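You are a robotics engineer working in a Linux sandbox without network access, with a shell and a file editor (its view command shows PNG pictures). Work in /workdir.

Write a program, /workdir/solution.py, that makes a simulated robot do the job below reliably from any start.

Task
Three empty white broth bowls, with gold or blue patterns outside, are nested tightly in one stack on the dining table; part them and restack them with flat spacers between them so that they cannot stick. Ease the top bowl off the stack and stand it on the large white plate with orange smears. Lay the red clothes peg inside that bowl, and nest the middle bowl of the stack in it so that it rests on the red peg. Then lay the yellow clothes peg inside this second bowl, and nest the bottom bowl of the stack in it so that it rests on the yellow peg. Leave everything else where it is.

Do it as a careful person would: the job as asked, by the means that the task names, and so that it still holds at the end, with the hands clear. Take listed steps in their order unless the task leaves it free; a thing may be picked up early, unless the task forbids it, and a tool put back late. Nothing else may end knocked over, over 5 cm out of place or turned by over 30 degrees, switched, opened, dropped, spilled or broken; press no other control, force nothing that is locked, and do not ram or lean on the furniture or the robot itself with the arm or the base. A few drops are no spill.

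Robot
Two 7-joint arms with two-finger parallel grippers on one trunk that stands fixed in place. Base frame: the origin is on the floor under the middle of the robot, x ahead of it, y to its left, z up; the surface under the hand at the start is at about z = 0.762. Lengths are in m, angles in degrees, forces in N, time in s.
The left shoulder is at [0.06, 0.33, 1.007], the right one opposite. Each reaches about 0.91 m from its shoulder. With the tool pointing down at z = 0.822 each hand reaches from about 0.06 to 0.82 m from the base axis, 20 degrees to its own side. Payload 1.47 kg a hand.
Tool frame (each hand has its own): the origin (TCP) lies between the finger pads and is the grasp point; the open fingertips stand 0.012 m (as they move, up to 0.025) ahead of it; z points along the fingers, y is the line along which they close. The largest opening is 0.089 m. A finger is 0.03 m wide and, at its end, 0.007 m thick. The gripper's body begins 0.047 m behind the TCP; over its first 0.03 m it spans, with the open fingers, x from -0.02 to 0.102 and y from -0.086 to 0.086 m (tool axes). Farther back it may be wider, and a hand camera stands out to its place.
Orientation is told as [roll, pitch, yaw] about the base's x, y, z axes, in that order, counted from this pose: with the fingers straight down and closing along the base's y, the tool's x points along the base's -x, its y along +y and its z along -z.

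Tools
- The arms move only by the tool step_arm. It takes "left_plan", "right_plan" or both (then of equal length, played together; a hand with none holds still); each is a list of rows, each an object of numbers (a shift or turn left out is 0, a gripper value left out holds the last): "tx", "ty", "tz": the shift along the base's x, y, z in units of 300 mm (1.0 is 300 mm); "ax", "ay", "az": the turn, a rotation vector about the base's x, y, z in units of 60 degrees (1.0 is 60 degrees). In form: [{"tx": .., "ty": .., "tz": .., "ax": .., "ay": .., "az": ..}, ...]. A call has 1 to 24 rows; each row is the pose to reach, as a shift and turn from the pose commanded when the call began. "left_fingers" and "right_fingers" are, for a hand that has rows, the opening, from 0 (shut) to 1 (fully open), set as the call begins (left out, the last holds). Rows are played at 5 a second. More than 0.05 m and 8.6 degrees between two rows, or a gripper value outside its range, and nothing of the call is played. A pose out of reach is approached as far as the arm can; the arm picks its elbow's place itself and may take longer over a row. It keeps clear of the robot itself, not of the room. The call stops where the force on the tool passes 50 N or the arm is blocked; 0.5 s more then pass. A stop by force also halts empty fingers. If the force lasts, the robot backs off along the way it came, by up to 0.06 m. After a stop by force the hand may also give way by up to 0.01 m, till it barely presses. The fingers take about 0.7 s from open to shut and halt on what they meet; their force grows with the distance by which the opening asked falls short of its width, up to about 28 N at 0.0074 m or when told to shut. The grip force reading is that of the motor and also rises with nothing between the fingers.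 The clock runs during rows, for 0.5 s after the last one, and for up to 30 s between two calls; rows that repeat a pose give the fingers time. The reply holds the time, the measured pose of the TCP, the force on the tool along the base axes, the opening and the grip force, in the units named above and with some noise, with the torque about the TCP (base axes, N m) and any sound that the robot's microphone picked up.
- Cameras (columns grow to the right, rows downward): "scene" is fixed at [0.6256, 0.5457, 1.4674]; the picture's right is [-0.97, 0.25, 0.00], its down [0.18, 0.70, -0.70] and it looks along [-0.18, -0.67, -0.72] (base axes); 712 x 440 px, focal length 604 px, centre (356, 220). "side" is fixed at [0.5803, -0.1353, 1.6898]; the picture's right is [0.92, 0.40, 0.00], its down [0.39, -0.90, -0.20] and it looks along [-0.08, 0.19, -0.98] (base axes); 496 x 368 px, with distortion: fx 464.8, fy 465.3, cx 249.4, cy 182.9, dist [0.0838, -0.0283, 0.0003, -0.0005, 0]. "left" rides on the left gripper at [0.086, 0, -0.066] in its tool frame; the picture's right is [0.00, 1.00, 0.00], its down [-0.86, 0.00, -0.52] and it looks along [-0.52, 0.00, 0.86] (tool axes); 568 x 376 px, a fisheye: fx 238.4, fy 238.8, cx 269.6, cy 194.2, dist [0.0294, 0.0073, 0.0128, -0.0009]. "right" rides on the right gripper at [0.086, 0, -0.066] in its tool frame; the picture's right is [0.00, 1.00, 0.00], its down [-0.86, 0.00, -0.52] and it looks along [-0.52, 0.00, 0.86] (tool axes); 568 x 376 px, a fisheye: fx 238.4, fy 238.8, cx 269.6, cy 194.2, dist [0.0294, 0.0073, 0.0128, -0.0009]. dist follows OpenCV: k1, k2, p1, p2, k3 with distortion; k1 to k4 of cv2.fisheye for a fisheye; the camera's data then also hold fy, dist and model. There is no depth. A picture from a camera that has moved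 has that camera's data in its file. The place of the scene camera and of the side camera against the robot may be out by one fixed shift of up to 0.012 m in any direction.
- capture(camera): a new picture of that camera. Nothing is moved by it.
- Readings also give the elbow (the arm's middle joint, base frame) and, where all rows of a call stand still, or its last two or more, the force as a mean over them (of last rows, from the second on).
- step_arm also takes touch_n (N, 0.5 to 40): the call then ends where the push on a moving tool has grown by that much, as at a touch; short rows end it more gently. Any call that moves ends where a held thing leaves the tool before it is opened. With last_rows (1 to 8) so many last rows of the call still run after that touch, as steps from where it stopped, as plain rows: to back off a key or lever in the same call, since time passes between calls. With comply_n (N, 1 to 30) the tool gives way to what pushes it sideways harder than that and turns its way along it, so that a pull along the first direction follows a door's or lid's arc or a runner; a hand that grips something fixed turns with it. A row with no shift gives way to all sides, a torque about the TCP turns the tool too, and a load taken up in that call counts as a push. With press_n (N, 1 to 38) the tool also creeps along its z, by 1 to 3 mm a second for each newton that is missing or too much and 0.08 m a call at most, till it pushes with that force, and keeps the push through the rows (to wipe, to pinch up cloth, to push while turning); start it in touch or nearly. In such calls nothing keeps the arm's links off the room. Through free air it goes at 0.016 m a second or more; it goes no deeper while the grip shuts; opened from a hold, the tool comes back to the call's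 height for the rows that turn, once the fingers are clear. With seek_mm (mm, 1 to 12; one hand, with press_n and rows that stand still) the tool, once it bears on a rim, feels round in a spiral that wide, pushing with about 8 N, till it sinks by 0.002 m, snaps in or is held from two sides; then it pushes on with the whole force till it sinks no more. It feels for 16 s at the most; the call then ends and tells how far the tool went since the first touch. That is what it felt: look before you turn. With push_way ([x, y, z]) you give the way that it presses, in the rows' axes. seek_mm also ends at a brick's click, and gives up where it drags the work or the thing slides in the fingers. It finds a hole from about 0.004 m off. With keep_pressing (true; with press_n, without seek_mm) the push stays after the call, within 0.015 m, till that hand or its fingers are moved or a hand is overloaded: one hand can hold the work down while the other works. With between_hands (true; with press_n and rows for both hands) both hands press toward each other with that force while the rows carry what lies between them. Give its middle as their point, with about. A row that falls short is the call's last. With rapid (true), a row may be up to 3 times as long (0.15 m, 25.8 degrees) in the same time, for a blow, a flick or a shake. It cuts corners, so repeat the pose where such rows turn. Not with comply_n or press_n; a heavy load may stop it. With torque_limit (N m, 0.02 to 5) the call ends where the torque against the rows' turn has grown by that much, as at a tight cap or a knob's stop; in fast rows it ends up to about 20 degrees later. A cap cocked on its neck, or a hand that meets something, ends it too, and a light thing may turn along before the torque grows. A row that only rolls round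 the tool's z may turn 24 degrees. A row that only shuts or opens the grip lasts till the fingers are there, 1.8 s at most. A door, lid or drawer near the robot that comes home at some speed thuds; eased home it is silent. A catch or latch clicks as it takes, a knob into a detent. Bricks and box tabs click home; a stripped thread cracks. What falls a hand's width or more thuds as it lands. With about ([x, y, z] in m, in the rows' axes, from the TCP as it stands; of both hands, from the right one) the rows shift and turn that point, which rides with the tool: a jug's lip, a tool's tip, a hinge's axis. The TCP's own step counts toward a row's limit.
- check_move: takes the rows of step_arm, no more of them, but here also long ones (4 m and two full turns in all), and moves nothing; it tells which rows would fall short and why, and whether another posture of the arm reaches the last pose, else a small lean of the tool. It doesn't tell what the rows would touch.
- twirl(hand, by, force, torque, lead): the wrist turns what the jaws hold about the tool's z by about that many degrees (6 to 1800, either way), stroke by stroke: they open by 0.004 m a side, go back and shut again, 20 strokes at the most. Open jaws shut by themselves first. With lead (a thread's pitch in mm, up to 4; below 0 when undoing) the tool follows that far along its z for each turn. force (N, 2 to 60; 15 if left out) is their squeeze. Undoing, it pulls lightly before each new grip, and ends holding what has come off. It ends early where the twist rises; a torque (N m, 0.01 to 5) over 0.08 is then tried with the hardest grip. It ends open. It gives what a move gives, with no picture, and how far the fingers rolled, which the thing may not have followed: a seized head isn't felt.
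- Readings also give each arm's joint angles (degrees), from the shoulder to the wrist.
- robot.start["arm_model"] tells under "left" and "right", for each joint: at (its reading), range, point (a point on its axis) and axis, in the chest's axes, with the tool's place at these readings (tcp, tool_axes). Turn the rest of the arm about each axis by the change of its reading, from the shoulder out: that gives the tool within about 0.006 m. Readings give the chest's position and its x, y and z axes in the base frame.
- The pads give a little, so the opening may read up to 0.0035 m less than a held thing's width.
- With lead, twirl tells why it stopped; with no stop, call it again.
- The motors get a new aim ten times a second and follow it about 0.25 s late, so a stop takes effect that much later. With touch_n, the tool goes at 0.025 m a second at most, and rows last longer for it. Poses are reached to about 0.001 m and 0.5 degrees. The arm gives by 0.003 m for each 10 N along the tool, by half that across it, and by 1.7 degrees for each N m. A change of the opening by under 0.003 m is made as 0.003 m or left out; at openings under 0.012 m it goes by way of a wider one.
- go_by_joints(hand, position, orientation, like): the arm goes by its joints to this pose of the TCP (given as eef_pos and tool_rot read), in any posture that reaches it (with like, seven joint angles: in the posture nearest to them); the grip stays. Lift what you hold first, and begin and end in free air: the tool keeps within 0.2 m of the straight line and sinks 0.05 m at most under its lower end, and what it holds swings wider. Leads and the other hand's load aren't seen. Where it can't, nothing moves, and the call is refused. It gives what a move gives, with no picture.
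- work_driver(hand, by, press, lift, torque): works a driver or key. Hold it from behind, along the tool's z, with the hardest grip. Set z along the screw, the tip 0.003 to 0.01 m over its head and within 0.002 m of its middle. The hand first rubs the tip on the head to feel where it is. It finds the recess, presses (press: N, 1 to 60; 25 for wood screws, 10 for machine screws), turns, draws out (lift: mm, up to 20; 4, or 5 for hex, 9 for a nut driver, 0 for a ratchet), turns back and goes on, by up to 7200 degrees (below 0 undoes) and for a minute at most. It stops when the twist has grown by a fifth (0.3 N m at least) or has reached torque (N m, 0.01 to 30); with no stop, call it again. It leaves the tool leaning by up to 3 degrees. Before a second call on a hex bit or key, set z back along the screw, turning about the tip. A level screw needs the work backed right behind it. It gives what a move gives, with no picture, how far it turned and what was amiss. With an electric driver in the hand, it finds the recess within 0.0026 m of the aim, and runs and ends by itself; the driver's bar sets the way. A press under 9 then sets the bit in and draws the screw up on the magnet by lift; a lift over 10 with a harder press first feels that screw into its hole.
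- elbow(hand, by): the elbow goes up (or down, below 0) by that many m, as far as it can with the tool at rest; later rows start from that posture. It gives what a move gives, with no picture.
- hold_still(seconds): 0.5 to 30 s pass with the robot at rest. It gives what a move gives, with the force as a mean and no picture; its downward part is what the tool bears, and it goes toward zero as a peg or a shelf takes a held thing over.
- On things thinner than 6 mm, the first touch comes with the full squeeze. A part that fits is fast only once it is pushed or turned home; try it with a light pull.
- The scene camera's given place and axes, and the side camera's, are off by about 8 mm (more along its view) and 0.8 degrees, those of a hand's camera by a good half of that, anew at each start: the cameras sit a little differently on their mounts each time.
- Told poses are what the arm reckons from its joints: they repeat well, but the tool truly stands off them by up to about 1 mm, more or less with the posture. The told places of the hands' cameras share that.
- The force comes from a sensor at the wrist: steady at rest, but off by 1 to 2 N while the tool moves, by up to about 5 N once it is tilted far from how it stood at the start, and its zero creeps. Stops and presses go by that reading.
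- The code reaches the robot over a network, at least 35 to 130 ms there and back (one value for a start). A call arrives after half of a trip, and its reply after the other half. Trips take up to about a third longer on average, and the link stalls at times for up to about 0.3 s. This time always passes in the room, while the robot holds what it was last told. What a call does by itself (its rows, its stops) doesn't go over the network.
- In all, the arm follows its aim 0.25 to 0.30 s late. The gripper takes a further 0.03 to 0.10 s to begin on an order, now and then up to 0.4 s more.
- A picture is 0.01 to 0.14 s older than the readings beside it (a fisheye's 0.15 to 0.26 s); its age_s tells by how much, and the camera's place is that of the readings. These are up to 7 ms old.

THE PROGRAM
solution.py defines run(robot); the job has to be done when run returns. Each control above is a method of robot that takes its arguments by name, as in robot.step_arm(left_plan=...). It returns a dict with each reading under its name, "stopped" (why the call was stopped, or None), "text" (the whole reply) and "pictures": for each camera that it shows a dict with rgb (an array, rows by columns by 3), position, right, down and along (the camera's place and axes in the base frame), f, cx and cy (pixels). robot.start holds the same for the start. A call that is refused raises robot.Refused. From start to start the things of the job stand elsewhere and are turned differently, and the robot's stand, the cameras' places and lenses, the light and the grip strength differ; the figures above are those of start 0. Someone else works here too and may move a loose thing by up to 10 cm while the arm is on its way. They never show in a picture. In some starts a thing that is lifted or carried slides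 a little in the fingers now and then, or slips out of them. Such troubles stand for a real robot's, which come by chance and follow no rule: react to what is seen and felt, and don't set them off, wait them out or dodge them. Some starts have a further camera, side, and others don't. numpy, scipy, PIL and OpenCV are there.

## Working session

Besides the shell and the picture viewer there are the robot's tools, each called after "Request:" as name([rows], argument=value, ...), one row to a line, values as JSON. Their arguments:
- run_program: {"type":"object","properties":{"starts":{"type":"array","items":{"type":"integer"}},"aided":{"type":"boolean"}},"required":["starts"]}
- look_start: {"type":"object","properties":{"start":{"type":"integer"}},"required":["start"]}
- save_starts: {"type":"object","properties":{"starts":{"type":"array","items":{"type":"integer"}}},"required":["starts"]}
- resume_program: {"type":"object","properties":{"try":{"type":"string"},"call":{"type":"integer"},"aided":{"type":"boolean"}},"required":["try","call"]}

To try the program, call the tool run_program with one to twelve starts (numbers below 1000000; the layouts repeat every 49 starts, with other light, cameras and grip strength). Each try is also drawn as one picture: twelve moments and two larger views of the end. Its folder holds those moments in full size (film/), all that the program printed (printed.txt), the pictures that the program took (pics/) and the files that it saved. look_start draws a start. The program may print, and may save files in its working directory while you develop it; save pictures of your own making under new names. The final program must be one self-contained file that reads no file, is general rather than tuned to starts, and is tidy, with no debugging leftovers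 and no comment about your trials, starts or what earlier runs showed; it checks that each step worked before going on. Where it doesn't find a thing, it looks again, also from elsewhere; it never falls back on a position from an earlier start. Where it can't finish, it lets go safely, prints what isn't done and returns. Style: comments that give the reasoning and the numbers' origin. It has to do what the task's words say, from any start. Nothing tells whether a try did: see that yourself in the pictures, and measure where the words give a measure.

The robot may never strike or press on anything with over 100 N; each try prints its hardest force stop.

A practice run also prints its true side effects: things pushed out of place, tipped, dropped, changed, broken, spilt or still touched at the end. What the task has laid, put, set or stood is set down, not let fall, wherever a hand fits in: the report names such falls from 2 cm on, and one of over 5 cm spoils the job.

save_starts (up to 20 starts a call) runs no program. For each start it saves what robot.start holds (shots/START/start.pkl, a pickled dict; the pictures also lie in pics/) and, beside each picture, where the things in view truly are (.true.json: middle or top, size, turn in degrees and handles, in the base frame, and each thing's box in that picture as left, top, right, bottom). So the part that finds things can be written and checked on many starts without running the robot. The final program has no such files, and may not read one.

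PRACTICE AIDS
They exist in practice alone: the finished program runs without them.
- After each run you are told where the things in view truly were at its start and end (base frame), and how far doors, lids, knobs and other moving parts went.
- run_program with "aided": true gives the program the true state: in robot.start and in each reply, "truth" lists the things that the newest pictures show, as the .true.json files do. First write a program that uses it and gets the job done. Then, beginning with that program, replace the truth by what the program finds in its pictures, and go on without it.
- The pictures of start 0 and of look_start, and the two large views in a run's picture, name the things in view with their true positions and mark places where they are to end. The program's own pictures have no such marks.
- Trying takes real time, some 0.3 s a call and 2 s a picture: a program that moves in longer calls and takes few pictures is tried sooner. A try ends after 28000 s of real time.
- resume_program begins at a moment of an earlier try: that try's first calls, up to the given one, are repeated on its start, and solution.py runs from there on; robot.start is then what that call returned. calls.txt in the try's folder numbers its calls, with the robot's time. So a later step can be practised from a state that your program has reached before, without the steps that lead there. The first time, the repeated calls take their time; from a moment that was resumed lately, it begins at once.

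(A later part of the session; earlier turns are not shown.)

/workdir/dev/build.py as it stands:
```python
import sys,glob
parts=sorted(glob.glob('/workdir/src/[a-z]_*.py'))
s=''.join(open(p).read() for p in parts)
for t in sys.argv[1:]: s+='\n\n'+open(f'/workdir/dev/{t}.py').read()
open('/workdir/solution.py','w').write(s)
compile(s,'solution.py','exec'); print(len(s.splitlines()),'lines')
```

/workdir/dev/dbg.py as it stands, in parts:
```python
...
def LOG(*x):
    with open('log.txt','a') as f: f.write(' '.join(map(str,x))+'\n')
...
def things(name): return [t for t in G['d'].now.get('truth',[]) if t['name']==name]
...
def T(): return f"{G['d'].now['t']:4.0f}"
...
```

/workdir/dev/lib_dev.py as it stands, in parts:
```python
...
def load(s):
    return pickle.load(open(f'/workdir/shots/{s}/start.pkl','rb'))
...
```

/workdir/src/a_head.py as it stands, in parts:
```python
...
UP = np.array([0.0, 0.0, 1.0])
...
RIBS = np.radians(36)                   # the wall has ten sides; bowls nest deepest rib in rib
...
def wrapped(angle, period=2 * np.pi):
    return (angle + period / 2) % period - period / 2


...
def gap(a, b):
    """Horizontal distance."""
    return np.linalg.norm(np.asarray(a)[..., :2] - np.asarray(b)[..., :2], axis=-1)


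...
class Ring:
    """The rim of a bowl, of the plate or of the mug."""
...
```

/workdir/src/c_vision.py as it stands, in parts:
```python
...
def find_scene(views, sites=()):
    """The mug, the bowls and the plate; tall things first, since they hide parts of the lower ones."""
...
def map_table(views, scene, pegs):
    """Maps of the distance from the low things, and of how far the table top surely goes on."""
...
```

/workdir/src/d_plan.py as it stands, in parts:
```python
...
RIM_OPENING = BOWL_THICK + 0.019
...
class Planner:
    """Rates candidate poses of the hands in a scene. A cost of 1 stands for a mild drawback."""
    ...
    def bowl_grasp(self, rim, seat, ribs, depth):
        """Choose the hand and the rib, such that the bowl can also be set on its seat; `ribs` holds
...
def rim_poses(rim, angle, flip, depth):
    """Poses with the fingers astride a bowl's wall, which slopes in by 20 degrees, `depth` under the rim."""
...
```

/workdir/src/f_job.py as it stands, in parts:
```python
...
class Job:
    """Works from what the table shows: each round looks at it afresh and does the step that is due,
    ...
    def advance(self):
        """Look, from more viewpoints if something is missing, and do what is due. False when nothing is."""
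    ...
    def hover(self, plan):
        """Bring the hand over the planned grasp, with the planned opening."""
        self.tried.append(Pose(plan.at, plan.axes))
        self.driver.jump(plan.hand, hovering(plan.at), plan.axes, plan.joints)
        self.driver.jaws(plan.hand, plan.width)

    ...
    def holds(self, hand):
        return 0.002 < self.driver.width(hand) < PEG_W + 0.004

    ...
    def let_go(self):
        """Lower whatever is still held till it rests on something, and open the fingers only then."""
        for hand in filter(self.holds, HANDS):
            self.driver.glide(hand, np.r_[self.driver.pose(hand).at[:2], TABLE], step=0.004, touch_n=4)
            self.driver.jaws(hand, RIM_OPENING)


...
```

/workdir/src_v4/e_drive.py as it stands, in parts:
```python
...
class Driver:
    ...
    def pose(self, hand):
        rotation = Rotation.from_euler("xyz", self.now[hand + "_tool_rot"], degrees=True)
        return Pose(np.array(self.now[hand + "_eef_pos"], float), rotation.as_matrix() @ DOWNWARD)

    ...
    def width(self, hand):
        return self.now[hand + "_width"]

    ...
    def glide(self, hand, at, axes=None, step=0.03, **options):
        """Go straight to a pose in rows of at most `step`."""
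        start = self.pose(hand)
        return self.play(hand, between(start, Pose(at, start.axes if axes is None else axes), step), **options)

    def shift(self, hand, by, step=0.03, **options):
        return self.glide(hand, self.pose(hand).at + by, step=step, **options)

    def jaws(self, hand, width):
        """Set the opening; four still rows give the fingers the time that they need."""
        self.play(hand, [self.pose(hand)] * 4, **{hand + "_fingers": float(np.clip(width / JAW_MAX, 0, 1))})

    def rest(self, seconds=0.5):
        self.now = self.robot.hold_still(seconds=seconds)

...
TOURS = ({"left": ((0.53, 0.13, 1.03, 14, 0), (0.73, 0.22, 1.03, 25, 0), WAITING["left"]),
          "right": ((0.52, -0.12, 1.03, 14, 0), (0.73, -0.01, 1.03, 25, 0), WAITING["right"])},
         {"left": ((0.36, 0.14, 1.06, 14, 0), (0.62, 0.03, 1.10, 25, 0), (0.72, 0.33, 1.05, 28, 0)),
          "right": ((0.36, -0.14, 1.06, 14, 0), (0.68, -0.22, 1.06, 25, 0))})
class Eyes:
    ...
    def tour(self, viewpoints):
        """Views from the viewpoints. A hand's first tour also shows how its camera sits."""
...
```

```bash
cd /workdir && awk '$1>=610 && $1<=660' runs/022_start17/log.txt | sed 's/ P\[.*L\[/ L[/; s/ M\[.*//' | cut -c1-200 | head -24; grep -n "" runs/022_start17/calls.txt | awk -F'[ :]+' '1' | sed -n '/ 63[3-9]\.[0-9]/,+1p' | cut -c1-220 | head -20; cat runs/022_start17/printed.txt | tail -5; ls runs/022_start17
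```

```text
 610 SCENE #74+6 e[-0.8,-0.0,-0.8]t0.3/0 e[-0.3,0.6,-0.9]t0.4/0 plate e[0.2,0.1,0.5]t0.0/0 mug [700,224] 279 | B[560,117,802]t0y-90 B[536,-129,810]t0y-58 B[536,-129,798]t0y-93 L[560,105,771]
 610 MOVE BOWL step 2
 628   fit #80 e[-1.4,1.1,-0.6]t0.3/0 s0.86 v0.70
 631   fit #81 e[-1.5,0.7,-0.3]t0.4/0 s0.89 v0.69
 634   shut 0.0073 [-0.3  0.2  0.2]
 637   taken w 0.0076 F [ 0.   0.5 -2.1] rib 270.0
 638   fit #82 e[-1.2,-2.4,1.3]t1.0/2 s0.98 v0.61
 644   carried z 0.9418 w 0.0087 B[572,249,802]t0y-89 B[560,96,856]t28y-55 B[537,-134,798]t0y-94 L[571,216,771]
 645   fit #83 e[0.7,19.5,32.6]t6.4/28 s0.29 v0.66
 645   fit #83 e[19.8,18.7,21.0]t9.1/28 s0.49 v0.63
 646   fit #84 e[0.5,24.6,-53.5]t0.4/28 s0.10 v1.01
 646 TROUBLE the bowl's seat is no longer where it was seen | B[572,249,802]t0y-89 B[560,96,855]t28y-55 B[537,-134,798]t0y-94 L[571,216,771]
 648   fit #85 e[0.1,20.1,33.1]t4.1/28 s0.24 v0.64
 648   fit #85 e[16.7,19.8,22.1]t12.6/28 s0.58 v0.62
 653   ! right [535,-200,941] [0.4 0.2 0.6] stopped in row 18 (right hand): the held thing left the tool; the commanded pose is now the measured [] B[572,250,802]t0y-89 B[541,-131,810]t0y-42 B[541,-13
 653 TROUBLE the load slipped out of the fingers | B[572,250,802]t0y-89 B[541,-131,810]t0y-42 B[541,-131,798]t0y-78 L[571,216,771]
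356:356 633.5 s step_arm
357:357 635.5 s step_arm
358:358 636.6 s hold_still
359:359 637.7 s hold_still
360:360 637.7 s capture
361:361 639.7 s step_arm
While trying to nest the middle bowl on the red peg: the fingers didn't shut on one rim.
While trying to nest the middle bowl on the red peg: the bowl's seat is no longer where it was seen.
While trying to nest the middle bowl on the red peg: the load slipped out of the fingers.
While trying to nest the bottom bowl on the yellow peg: the load slipped out of the fingers.
Done: the three bowls stand on the plate with a peg between each pair.
calls.txt
film
film.png
log.txt
pics
printed.txt
shots.pkl
solution.py
```

```bash
cd /workdir && cat > /tmp/st2.py <<'E'
import glob,re,pickle,numpy as np
seen={}
for run in sorted(glob.glob('runs/01[3-9]_*')+glob.glob('runs/02*')):
    try: D=pickle.load(open(run+'/shots.pkl','rb')); L=open(run+'/log.txt').read()
    except: continue
    s=int(run.split('start')[1]); e=seen.setdefault(s,dict(l=[],r=[],x=0,n=0))
    e['x']+=len(re.findall('TROUBLE.*(left the tool|slipped)',L)); e['n']+=len(re.findall(r'taken w [\d.]+ F',L))-L.count('DROPPED')
    for v in D['views']:
        for h in ('left','right'):
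            if 0.006<v['now'][h+'_width']<0.01: e[h[0]].append(v['now'][h+'_grasp_force'])
for s,e in sorted(seen.items(),key=lambda kv:np.median(kv[1]['l']+kv[1]['r'] or [0])):
    if e['n']: print(s,'L',np.round(np.median(e['l'] or [0]),1),'R',np.round(np.median(e['r'] or [0]),1),'slips',e['x'],'of',e['n'])
E
python /tmp/st2.py
```

```text
14 L 20.1 R 20.0 slips 3 of 13
2 L 20.6 R 20.7 slips 0 of 3
4 L 0.0 R 21.9 slips 0 of 5
17 L 22.0 R 21.9 slips 6 of 16
35 L 0.0 R 22.0 slips 1 of 4
82 L 0.0 R 24.9 slips 0 of 3
47 L 0.0 R 25.1 slips 1 of 4
3 L 0.0 R 26.6 slips 0 of 3
28 L 27.6 R 27.7 slips 0 of 2
13 L 0.0 R 27.8 slips 0 of 6
39 L 0.0 R 27.8 slips 0 of 3
33 L 0.0 R 27.8 slips 0 of 3
20 L 0.0 R 27.8 slips 0 of 3
18 L 27.8 R 27.8 slips 1 of 3
10 L 0.0 R 27.9 slips 1 of 4
21 L 0.0 R 27.9 slips 0 of 3
27 L 0.0 R 27.9 slips 0 of 3
12 L 27.9 R 28.0 slips 1 of 4
26 L 27.9 R 27.9 slips 0 of 5
29 L 27.9 R 27.9 slips 0 of 11
9 L 27.6 R 27.9 slips 0 of 4
23 L 0.0 R 28.0 slips 0 of 5
1 L 0.0 R 28.0 slips 0 of 5
25 L 28.0 R 27.8 slips 1 of 4
46 L 0.0 R 28.0 slips 0 of 3
15 L 28.0 R 28.0 slips 0 of 3
11 L 28.0 R 28.0 slips 0 of 3
16 L 27.9 R 28.0 slips 0 of 4
24 L 28.0 R 28.0 slips 0 of 3
30 L 28.1 R 28.0 slips 2 of 8
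42 L 0.0 R 28.0 slips 0 of 3
5 L 28.1 R 28.1 slips 0 of 5
22 L 0.0 R 28.2 slips 0 of 4
```

```bash
cd /workdir && cat > dev/e6.py <<'E'
# practice experiment: how well do shallow and deep rim pinches hold?
def run(robot):
    job=Job(robot); d=job.driver
    try:
        for _ in range(6):
            try:
                job.advance(); break
            except Trouble: job.let_go()
        views=job.eyes.tour(TOURS[0]); scene=find_scene(views); scene.low,scene.bare=map_table(views,scene,[])
        plate=scene.plate; scene.bowls=tuple(b for b in scene.bowls if gap(b.centre,plate.centre)>0.1)
        def truth():
            t=things('broth bowl')[0]; return t,Ring(np.array(t['centre'])+0.0365*UP),np.radians(t['yaw'])
        plan=None
        for n in range(24):
            depth=(0.0085,0.020,0.028)[n%3]
            t,rim,rib=truth()
            if t['tilt']>4 or gap(rim.centre,plate.centre)>0.04:
                LOG('RECOVER'); job.pile=[]; job.set_down=False
                for _ in range(4):
                    try: job.advance(); break
                    except Trouble: job.let_go()
                job.eyes.tour(TOURS[0]); plan=None; t,rim,rib=truth()
            if plan is None:
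                plan=Planner(d.arms,scene).bowl_grasp(rim,rim,(rib,rib),depth); job.hover(plan); job.tried.clear()
            hand,(angle,flip,_)=plan.hand,plan.hold
            angle+=wrapped(rib-angle,RIBS)
            at,axes=rim_poses(rim,angle,flip,depth)
            d.glide(hand,at-0.035*axes[:,2],axes); d.glide(hand,at,axes,step=0.01); d.jaws(hand,0); w0=d.width(hand)
            c=np.r_[plate.centre[:2]-rim.centre[:2],0]
            res='held'; t0=d.now['t']
            for k,off in enumerate(([0,0,0.02],[0,0,0.06],[0,0.02,0.06],[0,-0.02,0.06],[0,0.02,0.06],[0,-0.02,0.06],[0,0,0.06],[0,0,0.015])):
                d.glide(hand,at+off+c*(k>0),axes,step=0.005); t=truth()[0]
                if not job.holds(hand): res=f'LOST at {k} after {d.now["t"]-t0:.0f}s'; break
                LOG('     ',k,'w',d.width(hand),'tilt',t['tilt'],'z',round(1000*(t['centre'][2]-d.pose(hand).at[2]),1),'yaw',t['yaw'],'T',d.now[hand+'_wrist_torque'])
            LOG(T(),'RESULT',depth,res,'w0',w0,'w',d.width(hand),'tilt',t['tilt'],'grip',d.now[hand+'_grasp_force'])
            if res=='held': d.glide(hand,at+c-0.01*UP,axes,step=0.003,touch_n=3)
            d.jaws(hand,RIM_OPENING); d.shift(hand,-0.045*axes[:,2],step=0.01); d.rest(1.5)
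    except Exception: LOG(traceback.format_exc())
E
python dev/build.py dbg e6
```

```text
1934 lines
```

Request:
run_program(starts=[17,30], aided=true)

```text
start 17: the program ran to its end; ended at 865 s after 473 calls; force stops 0; side effects: none; picture: runs/023_start17/film.png
truly, at the start (base frame, m): broth bowl middle [0.54, -0.12, 0.821], turned -90.0 degrees; plate middle [0.56, 0.105, 0.771], turned -90.0 degrees; clothes peg middle [0.786, 0.252, 0.766], turned 162.0 degrees; broth bowl middle [0.54, -0.12, 0.81], turned -90.0 degrees; clothes peg middle [0.424, 0.057, 0.766], turned 143.0 degrees; broth bowl middle [0.54, -0.12, 0.798], turned -90.0 degrees; remote power button middle [0.536, -0.28, 0.781], slid to -0.0 (shut 0.0, open 0.002); remote channel button middle [0.555, -0.316, 0.781], slid to -0.0 (shut 0.0, open 0.002); remote control middle [0.565, -0.335, 0.77], turned 28.0 degrees; remote number one button middle [0.57, -0.348, 0.781], slid to -0.0 (shut 0.0, open 0.002); mug middle [0.703, 0.207, 0.815], turned -80.0 degrees; remote number two button middle [0.58, -0.367, 0.781], slid to -0.0 (shut 0.0, open 0.002); saucer middle [0.685, -0.035, 0.771], turned -90.0 degrees; remote number three button middle [0.589, -0.386, 0.781], slid to -0.0 (shut 0.0, open 0.002); teaspoon middle [0.73, -0.119, 0.765], turned -20.0 degrees
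truly, at the end (base frame, m): broth bowl middle [0.56, 0.103, 0.802], turned -89.0 degrees; plate middle [0.56, 0.105, 0.771], turned -90.0 degrees; clothes peg middle [0.786, 0.252, 0.766], turned 162.0 degrees; broth bowl middle [0.539, -0.119, 0.81], turned -88.0 degrees; clothes peg middle [0.424, 0.057, 0.766], turned 143.0 degrees; broth bowl middle [0.539, -0.119, 0.798], turned -88.0 degrees; mug middle [0.703, 0.207, 0.815], turned -80.0 degrees; saucer middle [0.685, -0.035, 0.771], turned -90.0 degrees; remote number one button middle [0.57, -0.348, 0.781], slid to -0.0 (shut 0.0, open 0.002); remote channel button middle [0.555, -0.316, 0.781], slid to -0.0 (shut 0.0, open 0.002); remote number two button middle [0.58, -0.367, 0.781], slid to -0.0 (shut 0.0, open 0.002); remote number three button middle [0.589, -0.386, 0.781], slid to -0.0 (shut 0.0, open 0.002); remote power button middle [0.536, -0.28, 0.781], slid to -0.0 (shut 0.0, open 0.002); remote control middle [0.565, -0.335, 0.77], turned 28.0 degrees; teaspoon middle [0.73, -0.119, 0.765], turned -20.0 degrees; baursak middle [0.898, -0.006, 0.782], turned -103.0 degrees
truly, parts that move: remote power button slides from 0 (shut) to 2 (open) mm: -0 at the start, -0 to -0 on the way, -0 at the end; remote channel button slides from 0 (shut) to 2 (open) mm: -0 at the start, -0 to -0 on the way, -0 at the end; remote number one button slides from 0 (shut) to 2 (open) mm: -0 at the start, -0 to -0 on the way, -0 at the end; remote number two button slides from 0 (shut) to 2 (open) mm: -0 at the start, -0 to -0 on the way, -0 at the end; remote number three button slides from 0 (shut) to 2 (open) mm: -0 at the start, -0 to -0 on the way, -0 at the end

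start 30: the program ran to its end; ended at 928 s after 517 calls; force stops 0; side effects: none; picture: runs/023_start30/film.png
truly, at the start (base frame, m): broth bowl middle [0.59, -0.12, 0.821], turned -90.0 degrees; plate middle [0.61, 0.105, 0.771], turned -90.0 degrees; clothes peg middle [0.835, 0.146, 0.766], turned -6.0 degrees; broth bowl middle [0.59, -0.12, 0.81], turned -90.0 degrees; clothes peg middle [0.48, 0.01, 0.766], turned -90.0 degrees; broth bowl middle [0.59, -0.12, 0.798], turned -90.0 degrees; remote power button middle [0.586, -0.28, 0.781], slid to -0.0 (shut 0.0, open 0.002); remote channel button middle [0.605, -0.316, 0.781], slid to -0.0 (shut 0.0, open 0.002); remote control middle [0.615, -0.335, 0.77], turned 28.0 degrees; remote number one button middle [0.62, -0.348, 0.781], slid to -0.0 (shut 0.0, open 0.002); mug middle [0.753, 0.207, 0.815], turned -80.0 degrees; remote number two button middle [0.63, -0.367, 0.781], slid to -0.0 (shut 0.0, open 0.002); remote number three button middle [0.639, -0.386, 0.781], slid to -0.0 (shut 0.0, open 0.002); saucer middle [0.735, -0.035, 0.771], turned -90.0 degrees; teaspoon middle [0.78, -0.119, 0.765], turned -20.0 degrees
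truly, at the end (base frame, m): broth bowl middle [0.609, 0.106, 0.802], turned -104.0 degrees; plate middle [0.61, 0.105, 0.771], turned -90.0 degrees; clothes peg middle [0.835, 0.146, 0.766], turned -6.0 degrees; broth bowl middle [0.59, -0.12, 0.81], turned -89.0 degrees; clothes peg middle [0.48, 0.01, 0.766], turned -90.0 degrees; broth bowl middle [0.59, -0.12, 0.798], turned -90.0 degrees; mug middle [0.753, 0.207, 0.815], turned -80.0 degrees; saucer middle [0.735, -0.035, 0.771], turned -90.0 degrees; remote channel button middle [0.605, -0.316, 0.781], slid to -0.0 (shut 0.0, open 0.002); remote number one button middle [0.62, -0.348, 0.781], slid to -0.0 (shut 0.0, open 0.002); remote power button middle [0.586, -0.28, 0.781], slid to -0.0 (shut 0.0, open 0.002); remote number two button middle [0.63, -0.367, 0.781], slid to -0.0 (shut 0.0, open 0.002); remote number three button middle [0.639, -0.386, 0.781], slid to -0.0 (shut 0.0, open 0.002); remote control middle [0.615, -0.335, 0.77], turned 28.0 degrees; teaspoon middle [0.78, -0.119, 0.765], turned -20.0 degrees; baursak middle [0.948, -0.006, 0.782], turned -103.0 degrees
truly, parts that move: remote power button slides from 0 (shut) to 2 (open) mm: -0 at the start, -0 to -0 on the way, -0 at the end; remote channel button slides from 0 (shut) to 2 (open) mm: -0 at the start, -0 to -0 on the way, -0 at the end; remote number one button slides from 0 (shut) to 2 (open) mm: -0 at the start, -0 to -0 on the way, -0 at the end; remote number two button slides from 0 (shut) to 2 (open) mm: -0 at the start, -0 to -0 on the way, -0 at the end; remote number three button slides from 0 (shut) to 2 (open) mm: -0 at the start, -0 to -0 on the way, -0 at the end
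```

```bash
cd /workdir; grep -h -E "RESULT|RECOVER|Error" runs/023_start17/log.txt runs/023_start30/log.txt | cut -c1-150
```

```text
 236 RESULT 0.0085 held w0 0.0076 w 0.0081 tilt 1 grip 21.6
 265 RESULT 0.02 held w0 0.0076 w 0.0076 tilt 2 grip 21.7
 294 RESULT 0.028 held w0 0.0081 w 0.0081 tilt 0 grip 22.8
 308 RESULT 0.0085 LOST at 1 after 3s w0 0.0076 w 0.0 tilt 0 grip 18.0
 336 RESULT 0.02 held w0 0.0076 w 0.0076 tilt 1 grip 21.7
 363 RESULT 0.028 held w0 0.0081 w 0.0081 tilt 0 grip 22.1
 392 RESULT 0.0085 held w0 0.0076 w 0.0081 tilt 2 grip 21.8
 421 RESULT 0.02 held w0 0.0076 w 0.0076 tilt 1 grip 21.6
 449 RESULT 0.028 held w0 0.0081 w 0.0081 tilt 0 grip 21.5
 477 RESULT 0.0085 held w0 0.0076 w 0.0081 tilt 1 grip 22.3
 505 RESULT 0.02 held w0 0.0076 w 0.0076 tilt 1 grip 22.1
 533 RESULT 0.028 held w0 0.0084 w 0.0081 tilt 0 grip 22.0
 561 RESULT 0.0085 held w0 0.0081 w 0.0081 tilt 7 grip 21.5
 590 RESULT 0.02 held w0 0.0076 w 0.0087 tilt 4 grip 21.6
 618 RESULT 0.028 held w0 0.0081 w 0.0081 tilt 0 grip 21.7
 646 RESULT 0.0085 held w0 0.0076 w 0.0081 tilt 1 grip 21.9
 676 RESULT 0.02 held w0 0.0076 w 0.0076 tilt 1 grip 22.0
 704 RESULT 0.028 held w0 0.0084 w 0.0081 tilt 0 grip 22.3
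 719 RESULT 0.0085 LOST at 1 after 3s w0 0.0076 w 0.0 tilt 0 grip 18.3
 746 RESULT 0.02 held w0 0.0076 w 0.0076 tilt 1 grip 21.8
 773 RESULT 0.028 held w0 0.0081 w 0.0076 tilt 2 grip 22.0
 800 RESULT 0.0085 held w0 0.0076 w 0.0081 tilt 2 grip 22.0
 830 RESULT 0.02 held w0 0.0076 w 0.0076 tilt 0 grip 22.1
 858 RESULT 0.028 held w0 0.0084 w 0.0081 tilt 1 grip 22.1
 136 RESULT 0.0085 held w0 0.0076 w 0.008 tilt 3 grip 27.9
 164 RESULT 0.02 held w0 0.0076 w 0.0076 tilt 2 grip 28.0
 191 RESULT 0.028 held w0 0.0084 w 0.008 tilt 1 grip 27.7
 207 RESULT 0.0085 LOST at 2 after 5s w0 0.0076 w 0.0 tilt 12 grip 22.7
RECOVER
 380 RESULT 0.02 held w0 0.0076 w 0.0076 tilt 2 grip 27.8
 408 RESULT 0.028 held w0 0.0084 w 0.0084 tilt 0 grip 27.9
 435 RESULT 0.0085 held w0 0.0076 w 0.0076 tilt 1 grip 27.7
 465 RESULT 0.02 held w0 0.0076 w 0.0076 tilt 2 grip 28.0
 493 RESULT 0.028 held w0 0.0084 w 0.0084 tilt 1 grip 28.1
 520 RESULT 0.0085 held w0 0.0076 w 0.0084 tilt 6 grip 27.7
 550 RESULT 0.02 held w0 0.0076 w 0.0076 tilt 2 grip 28.0
 578 RESULT 0.028 held w0 0.0084 w 0.0084 tilt 1 grip 27.9
 606 RESULT 0.0085 held w0 0.0076 w 0.008 tilt 6 grip 27.9
 635 RESULT 0.02 held w0 0.0076 w 0.0076 tilt 2 grip 27.6
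 663 RESULT 0.028 held w0 0.008 w 0.0076 tilt 1 grip 27.8
 692 RESULT 0.0085 held w0 0.0076 w 0.0076 tilt 1 grip 27.8
 722 RESULT 0.02 held w0 0.0076 w 0.0076 tilt 2 grip 28.1
 749 RESULT 0.028 held w0 0.0084 w 0.008 tilt 0 grip 28.2
 778 RESULT 0.0085 held w0 0.0076 w 0.0076 tilt 0 grip 27.6
 807 RESULT 0.02 held w0 0.0076 w 0.0076 tilt 2 grip 27.9
 835 RESULT 0.028 held w0 0.0084 w 0.008 tilt 1 grip 28.2
 863 RESULT 0.0085 held w0 0.0076 w 0.0076 tilt 0 grip 28.0
 892 RESULT 0.02 held w0 0.0076 w 0.0076 tilt 2 grip 27.8
 920 RESULT 0.028 held w0 0.0084 w 0.0084 tilt 1 grip 27.6
```

```bash
cd /workdir && cat > /tmp/st3.py <<'E'
import re
for s in (17,30):
    cur=[]
    for l in open(f'runs/023_start{s}/log.txt'):
        m=re.match(r' +(\d) w ([\d.]+) tilt (\d+) z ([-\d.]+) yaw ([-\d.]+)',l)
        if m: cur.append((float(m.group(4)),float(m.group(5))))
        if 'RESULT' in l:
            d=l.split()[2]
            if cur and max(c[0] for c in cur)-min(c[0] for c in cur)>1.5: print(s,d,l.split()[3],[c[0] for c in cur],cur[0][1],cur[-1][1])
            cur=[]
E
python /tmp/st3.py; grep -m3 " T " runs/023_start17/log.txt
```

```text
17 0.02 held [-36.8, -37.3, -36.4, -36.3, -37.8, -37.9, -36.8, -36.9] -90.0 -90.0
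17 0.028 held [-33.9, -32.2, -33.9, -33.4, -32.5, -33.1, -32.7, -32.6] -89.0 -89.0
17 0.0085 held [-50.3, -49.6, -50.3, -50.6, -81.6, -81.8, -82.2, -62.8] -90.0 -90.0
17 0.02 held [-39.0, -44.9, -44.9, -83.9, -83.8, -84.2, -84.4, -55.6] -92.0 -89.0
17 0.028 held [-33.4, -33.4, -32.8, -33.6, -35.6, -35.8, -35.7, -35.3] -89.0 -86.0
17 0.02 held [-52.7, -77.1, -77.4, -80.6, -80.9, -80.7, -81.6, -54.8] -88.0 -88.0
30 0.0085 held [-50.3, -51.4, -51.3, -52.1, -55.5, -55.7, -56.1, -56.5] -88.0 -87.0
30 0.02 held [-37.5, -37.9, -37.1, -37.5, -38.6, -36.7, -37.3, -38.2] -88.0 -88.0
30 0.02 held [-38.6, -38.4, -38.0, -38.7, -38.1, -37.8, -38.1, -37.1] -92.0 -93.0
30 0.0085 held [-49.9, -58.8, -60.0, -59.7, -59.2, -59.7, -60.1, -59.5] -94.0 -94.0
30 0.0085 held [-51.3, -58.9, -59.6, -59.3, -59.2, -59.5, -59.7, -59.1] -95.0 -94.0
30 0.028 held [-33.2, -32.3, -32.8, -35.1, -34.7, -35.1, -35.0, -35.4] -96.0 -98.0
30 0.02 held [-37.4, -41.9, -42.2, -41.8, -41.6, -42.1, -41.9, -41.9] -101.0 -103.0
      0 w 0.0081 tilt 1 z -51.7 yaw -90.0 T [0.14, 0.04, 0.0]
      1 w 0.0081 tilt 1 z -51.1 yaw -90.0 T [0.11, 0.02, 0.0]
      2 w 0.0081 tilt 0 z -51.3 yaw -90.0 T [0.11, -0.01, 0.01]
```

```bash
cd /workdir && grep -B8 -E "^ (561|590|676|830) RESULT" runs/023_start17/log.txt | cut -c1-100 | awk 'NR%9!=0 || 1' | head -42
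```

```text
      0 w 0.0081 tilt 0 z -50.3 yaw -90.0 T [0.14, -0.02, 0.01]
      1 w 0.0081 tilt 0 z -49.6 yaw -90.0 T [0.17, 0.07, -0.03]
      2 w 0.0081 tilt 0 z -50.3 yaw -90.0 T [0.1, 0.12, -0.03]
      3 w 0.0081 tilt 0 z -50.6 yaw -90.0 T [0.23, 0.05, -0.01]
      4 w 0.0095 tilt 25 z -81.6 yaw -90.0 T [0.1, 0.02, 0.01]
      5 w 0.0095 tilt 25 z -81.8 yaw -90.0 T [0.15, 0.05, -0.01]
      6 w 0.0095 tilt 25 z -82.2 yaw -90.0 T [0.09, 0.05, -0.02]
      7 w 0.0081 tilt 7 z -62.8 yaw -90.0 T [-0.05, 0.03, 0.0]
 561 RESULT 0.0085 held w0 0.0081 w 0.0081 tilt 7 grip 21.5
--
      0 w 0.0087 tilt 5 z -53.4 yaw -89.0 T [0.16, 0.05, -0.02]
      1 w 0.0087 tilt 5 z -53.4 yaw -89.0 T [0.13, 0.04, -0.02]
      2 w 0.0087 tilt 5 z -53.0 yaw -89.0 T [0.13, 0.03, -0.02]
      3 w 0.0087 tilt 5 z -53.1 yaw -89.0 T [0.09, 0.04, -0.01]
      4 w 0.0087 tilt 5 z -53.4 yaw -89.0 T [0.14, 0.04, -0.01]
      5 w 0.0087 tilt 5 z -53.0 yaw -89.0 T [0.09, 0.07, -0.02]
      6 w 0.0087 tilt 5 z -52.9 yaw -89.0 T [0.12, 0.04, -0.02]
      7 w 0.0087 tilt 4 z -52.7 yaw -89.0 T [0.12, 0.02, 0.0]
 590 RESULT 0.02 held w0 0.0076 w 0.0087 tilt 4 grip 21.6
--
      0 w 0.0076 tilt 2 z -37.8 yaw -91.0 T [0.17, 0.03, -0.01]
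      1 w 0.0076 tilt 2 z -37.7 yaw -91.0 T [0.17, 0.04, -0.01]
      2 w 0.0076 tilt 2 z -37.1 yaw -91.0 T [0.18, 0.05, -0.02]
      3 w 0.0076 tilt 2 z -37.8 yaw -91.0 T [0.12, 0.06, -0.02]
      4 w 0.0076 tilt 1 z -37.9 yaw -90.0 T [0.17, 0.03, -0.01]
      5 w 0.0076 tilt 2 z -37.6 yaw -90.0 T [0.13, 0.08, -0.02]
      6 w 0.0076 tilt 2 z -37.6 yaw -90.0 T [0.15, 0.04, -0.02]
      7 w 0.0076 tilt 1 z -38.2 yaw -90.0 T [0.17, 0.02, 0.0]
 676 RESULT 0.02 held w0 0.0076 w 0.0076 tilt 1 grip 22.0
--
      0 w 0.0087 tilt 4 z -52.7 yaw -88.0 T [0.13, 0.01, 0.01]
      1 w 0.0092 tilt 21 z -77.1 yaw -88.0 T [0.15, 0.08, -0.02]
      2 w 0.0092 tilt 21 z -77.4 yaw -88.0 T [0.1, 0.11, -0.04]
      3 w 0.0095 tilt 24 z -80.6 yaw -88.0 T [0.1, 0.08, -0.02]
      4 w 0.0095 tilt 24 z -80.9 yaw -88.0 T [0.13, 0.1, -0.02]
      5 w 0.0095 tilt 24 z -80.7 yaw -87.0 T [0.09, 0.03, -0.01]
      6 w 0.0095 tilt 24 z -81.6 yaw -87.0 T [0.16, 0.1, -0.02]
      7 w 0.0076 tilt 0 z -54.8 yaw -88.0 T [-0.08, 0.11, -0.05]
 830 RESULT 0.02 held w0 0.0076 w 0.0076 tilt 0 grip 22.1
```

```bash
cd /workdir && sed -i 's/for n in range(24)/for n in range(36)/; s/depth=(0.0085,0.020,0.028)\[n%3\]/depth=(0.028,0.018,0.034)[n%3]/' dev/e6.py && python dev/build.py dbg e6; cat > /tmp/st3.py <<'E'
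import re,sys,glob,collections
for run in sorted(glob.glob(sys.argv[1])):
    cur=[]; R=collections.defaultdict(list)
    for l in open(run+'/log.txt'):
        m=re.match(r' +(\d) w ([\d.]+) tilt (\d+) z ([-\d.]+) yaw ([-\d.]+)',l)
        if m: cur.append((float(m.group(4)),int(m.group(3))))
        if 'RESULT' in l:
            R[l.split()[2]].append('LOST' if 'LOST' in l else f"{-min(c[0] for c in cur[:7]):.0f}/{max(c[1] for c in cur[:7])}")
            cur=[]
    for d in R: print(run[-7:],d,' '.join(R[d]))
E
python /tmp/st3.py 'runs/023_*'
```

```text
1934 lines
start17 0.0085 52/1 LOST 54/2 53/1 82/25 54/1 LOST 54/2
start17 0.02 38/2 39/2 39/2 38/2 53/5 38/2 84/28 82/24
start17 0.028 34/1 33/0 34/1 33/1 34/0 33/1 36/2 34/1
start30 0.0085 56/3 LOST 52/1 60/7 60/6 51/1 52/1 51/0
start30 0.02 39/2 39/2 39/2 38/2 38/2 39/2 38/2 42/2
start30 0.028 34/1 33/1 33/1 33/1 35/2 33/1 33/1 32/1
```

Request:
run_program(starts=[14,35], aided=true)

```text
start 14: the program ran to its end; ended at 1118 s after 612 calls; force stops 0; side effects: none; picture: runs/024_start14/film.png
truly, at the start (base frame, m): broth bowl middle [0.59, -0.12, 0.821], turned -90.0 degrees; plate middle [0.61, 0.105, 0.771], turned -90.0 degrees; clothes peg middle [0.87, 0.251, 0.766], turned 81.0 degrees; broth bowl middle [0.59, -0.12, 0.81], turned -90.0 degrees; clothes peg middle [0.477, -0.014, 0.766], turned -20.0 degrees; broth bowl middle [0.59, -0.12, 0.798], turned -90.0 degrees; mug middle [0.753, 0.207, 0.815], turned -80.0 degrees; remote power button middle [0.586, -0.28, 0.781], slid to -0.0 (shut 0.0, open 0.002); remote channel button middle [0.605, -0.316, 0.781], slid to -0.0 (shut 0.0, open 0.002); saucer middle [0.735, -0.035, 0.771], turned -90.0 degrees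; remote control middle [0.615, -0.335, 0.77], turned 28.0 degrees; remote number one button middle [0.62, -0.348, 0.781], slid to -0.0 (shut 0.0, open 0.002)
truly, at the end (base frame, m): broth bowl middle [0.607, 0.106, 0.802], turned -114.0 degrees; plate middle [0.61, 0.105, 0.771], turned -90.0 degrees; clothes peg middle [0.87, 0.251, 0.766], turned 81.0 degrees; broth bowl middle [0.59, -0.12, 0.81], turned -89.0 degrees; clothes peg middle [0.477, -0.014, 0.766], turned -20.0 degrees; broth bowl middle [0.59, -0.12, 0.798], turned -90.0 degrees; mug middle [0.753, 0.207, 0.815], turned -80.0 degrees; saucer middle [0.735, -0.035, 0.771], turned -90.0 degrees; remote channel button middle [0.605, -0.316, 0.781], slid to -0.0 (shut 0.0, open 0.002); remote number one button middle [0.62, -0.348, 0.781], slid to -0.0 (shut 0.0, open 0.002); remote power button middle [0.586, -0.28, 0.781], slid to -0.0 (shut 0.0, open 0.002); remote number two button middle [0.63, -0.367, 0.781], slid to -0.0 (shut 0.0, open 0.002); remote number three button middle [0.639, -0.386, 0.781], slid to -0.0 (shut 0.0, open 0.002); remote control middle [0.615, -0.335, 0.77], turned 28.0 degrees; teaspoon middle [0.78, -0.119, 0.765], turned -20.0 degrees; baursak middle [0.948, -0.006, 0.782], turned -103.0 degrees
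truly, parts that move: remote power button slides from 0 (shut) to 2 (open) mm: -0 at the start, -0 to -0 on the way, -0 at the end; remote channel button slides from 0 (shut) to 2 (open) mm: -0 at the start, -0 to -0 on the way, -0 at the end; remote number one button slides from 0 (shut) to 2 (open) mm: -0 at the start, -0 to -0 on the way, -0 at the end; remote number two button slides from 0 (shut) to 2 (open) mm: -0 at the start, -0 to -0 on the way, -0 at the end; remote number three button slides from 0 (shut) to 2 (open) mm: -0 at the start, -0 to -0 on the way, -0 at the end

start 35: the program ran to its end; ended at 1223 s after 655 calls; force stops 0; side effects: none; picture: runs/024_start35/film.png
truly, at the start (base frame, m): broth bowl middle [0.59, -0.12, 0.821], turned -90.0 degrees; plate middle [0.61, 0.105, 0.771], turned -90.0 degrees; clothes peg middle [0.872, 0.234, 0.766], turned -4.0 degrees; broth bowl middle [0.59, -0.12, 0.81], turned -90.0 degrees; clothes peg middle [0.475, -0.011, 0.766], turned -6.0 degrees; broth bowl middle [0.59, -0.12, 0.798], turned -90.0 degrees; remote power button middle [0.586, -0.28, 0.781], slid to -0.0 (shut 0.0, open 0.002); remote channel button middle [0.605, -0.316, 0.781], slid to -0.0 (shut 0.0, open 0.002); remote number one button middle [0.62, -0.348, 0.781], slid to -0.0 (shut 0.0, open 0.002); remote control middle [0.615, -0.335, 0.77], turned 28.0 degrees; remote number two button middle [0.63, -0.367, 0.781], slid to -0.0 (shut 0.0, open 0.002); remote number three button middle [0.639, -0.386, 0.781], slid to -0.0 (shut 0.0, open 0.002); mug middle [0.753, 0.207, 0.815], turned -80.0 degrees; saucer middle [0.735, -0.035, 0.771], turned -90.0 degrees
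truly, at the end (base frame, m): broth bowl middle [0.61, 0.106, 0.802], turned -117.0 degrees; plate middle [0.61, 0.105, 0.771], turned -90.0 degrees; clothes peg middle [0.872, 0.234, 0.766], turned -4.0 degrees; broth bowl middle [0.59, -0.12, 0.81], turned -90.0 degrees; clothes peg middle [0.475, -0.011, 0.766], turned -6.0 degrees; broth bowl middle [0.59, -0.12, 0.798], turned -90.0 degrees; mug middle [0.753, 0.207, 0.815], turned -80.0 degrees; saucer middle [0.735, -0.035, 0.771], turned -90.0 degrees; remote channel button middle [0.605, -0.316, 0.781], slid to -0.0 (shut 0.0, open 0.002); remote number one button middle [0.62, -0.348, 0.781], slid to -0.0 (shut 0.0, open 0.002); remote power button middle [0.586, -0.28, 0.781], slid to -0.0 (shut 0.0, open 0.002); remote number two button middle [0.63, -0.367, 0.781], slid to -0.0 (shut 0.0, open 0.002); remote number three button middle [0.639, -0.386, 0.781], slid to -0.0 (shut 0.0, open 0.002); remote control middle [0.615, -0.335, 0.77], turned 28.0 degrees; teaspoon middle [0.78, -0.119, 0.765], turned -20.0 degrees; baursak middle [0.948, -0.006, 0.782], turned -103.0 degrees
truly, parts that move: remote power button slides from 0 (shut) to 2 (open) mm: -0 at the start, -0 to -0 on the way, -0 at the end; remote channel button slides from 0 (shut) to 2 (open) mm: -0 at the start, -0 to -0 on the way, -0 at the end; remote number one button slides from 0 (shut) to 2 (open) mm: -0 at the start, -0 to -0 on the way, -0 at the end; remote number two button slides from 0 (shut) to 2 (open) mm: -0 at the start, -0 to -0 on the way, -0 at the end; remote number three button slides from 0 (shut) to 2 (open) mm: -0 at the start, -0 to -0 on the way, -0 at the end
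```

```bash
cd /workdir; python /tmp/st3.py 'runs/024_*'; grep -h -E "Error" runs/024_*/log.txt | cut -c1-150
```

```text
start14 0.028 33/1 34/1 34/0 33/0 37/2 33/1 34/1 36/2 33/1 34/1 33/1 33/1
start14 0.018 41/2 48/1 41/2 41/2 42/1 40/1 42/2 40/2 54/5 40/2 40/2 45/2
start14 0.034 30/2 31/3 30/3 33/3 31/3 31/3 30/3 30/3 41/11 30/3 32/3 30/3
start35 0.028 34/1 34/1 34/0 35/1 33/1 33/1 34/1 34/1 36/2 33/1 34/1 36/2
start35 0.018 41/2 41/2 40/2 41/2 41/1 48/2 42/1 46/2 40/2 41/2 89/40 40/2
start35 0.034 31/3 30/3 31/2 29/3 34/1 34/2 33/3 32/2 34/3 31/2 31/3 30/2
```

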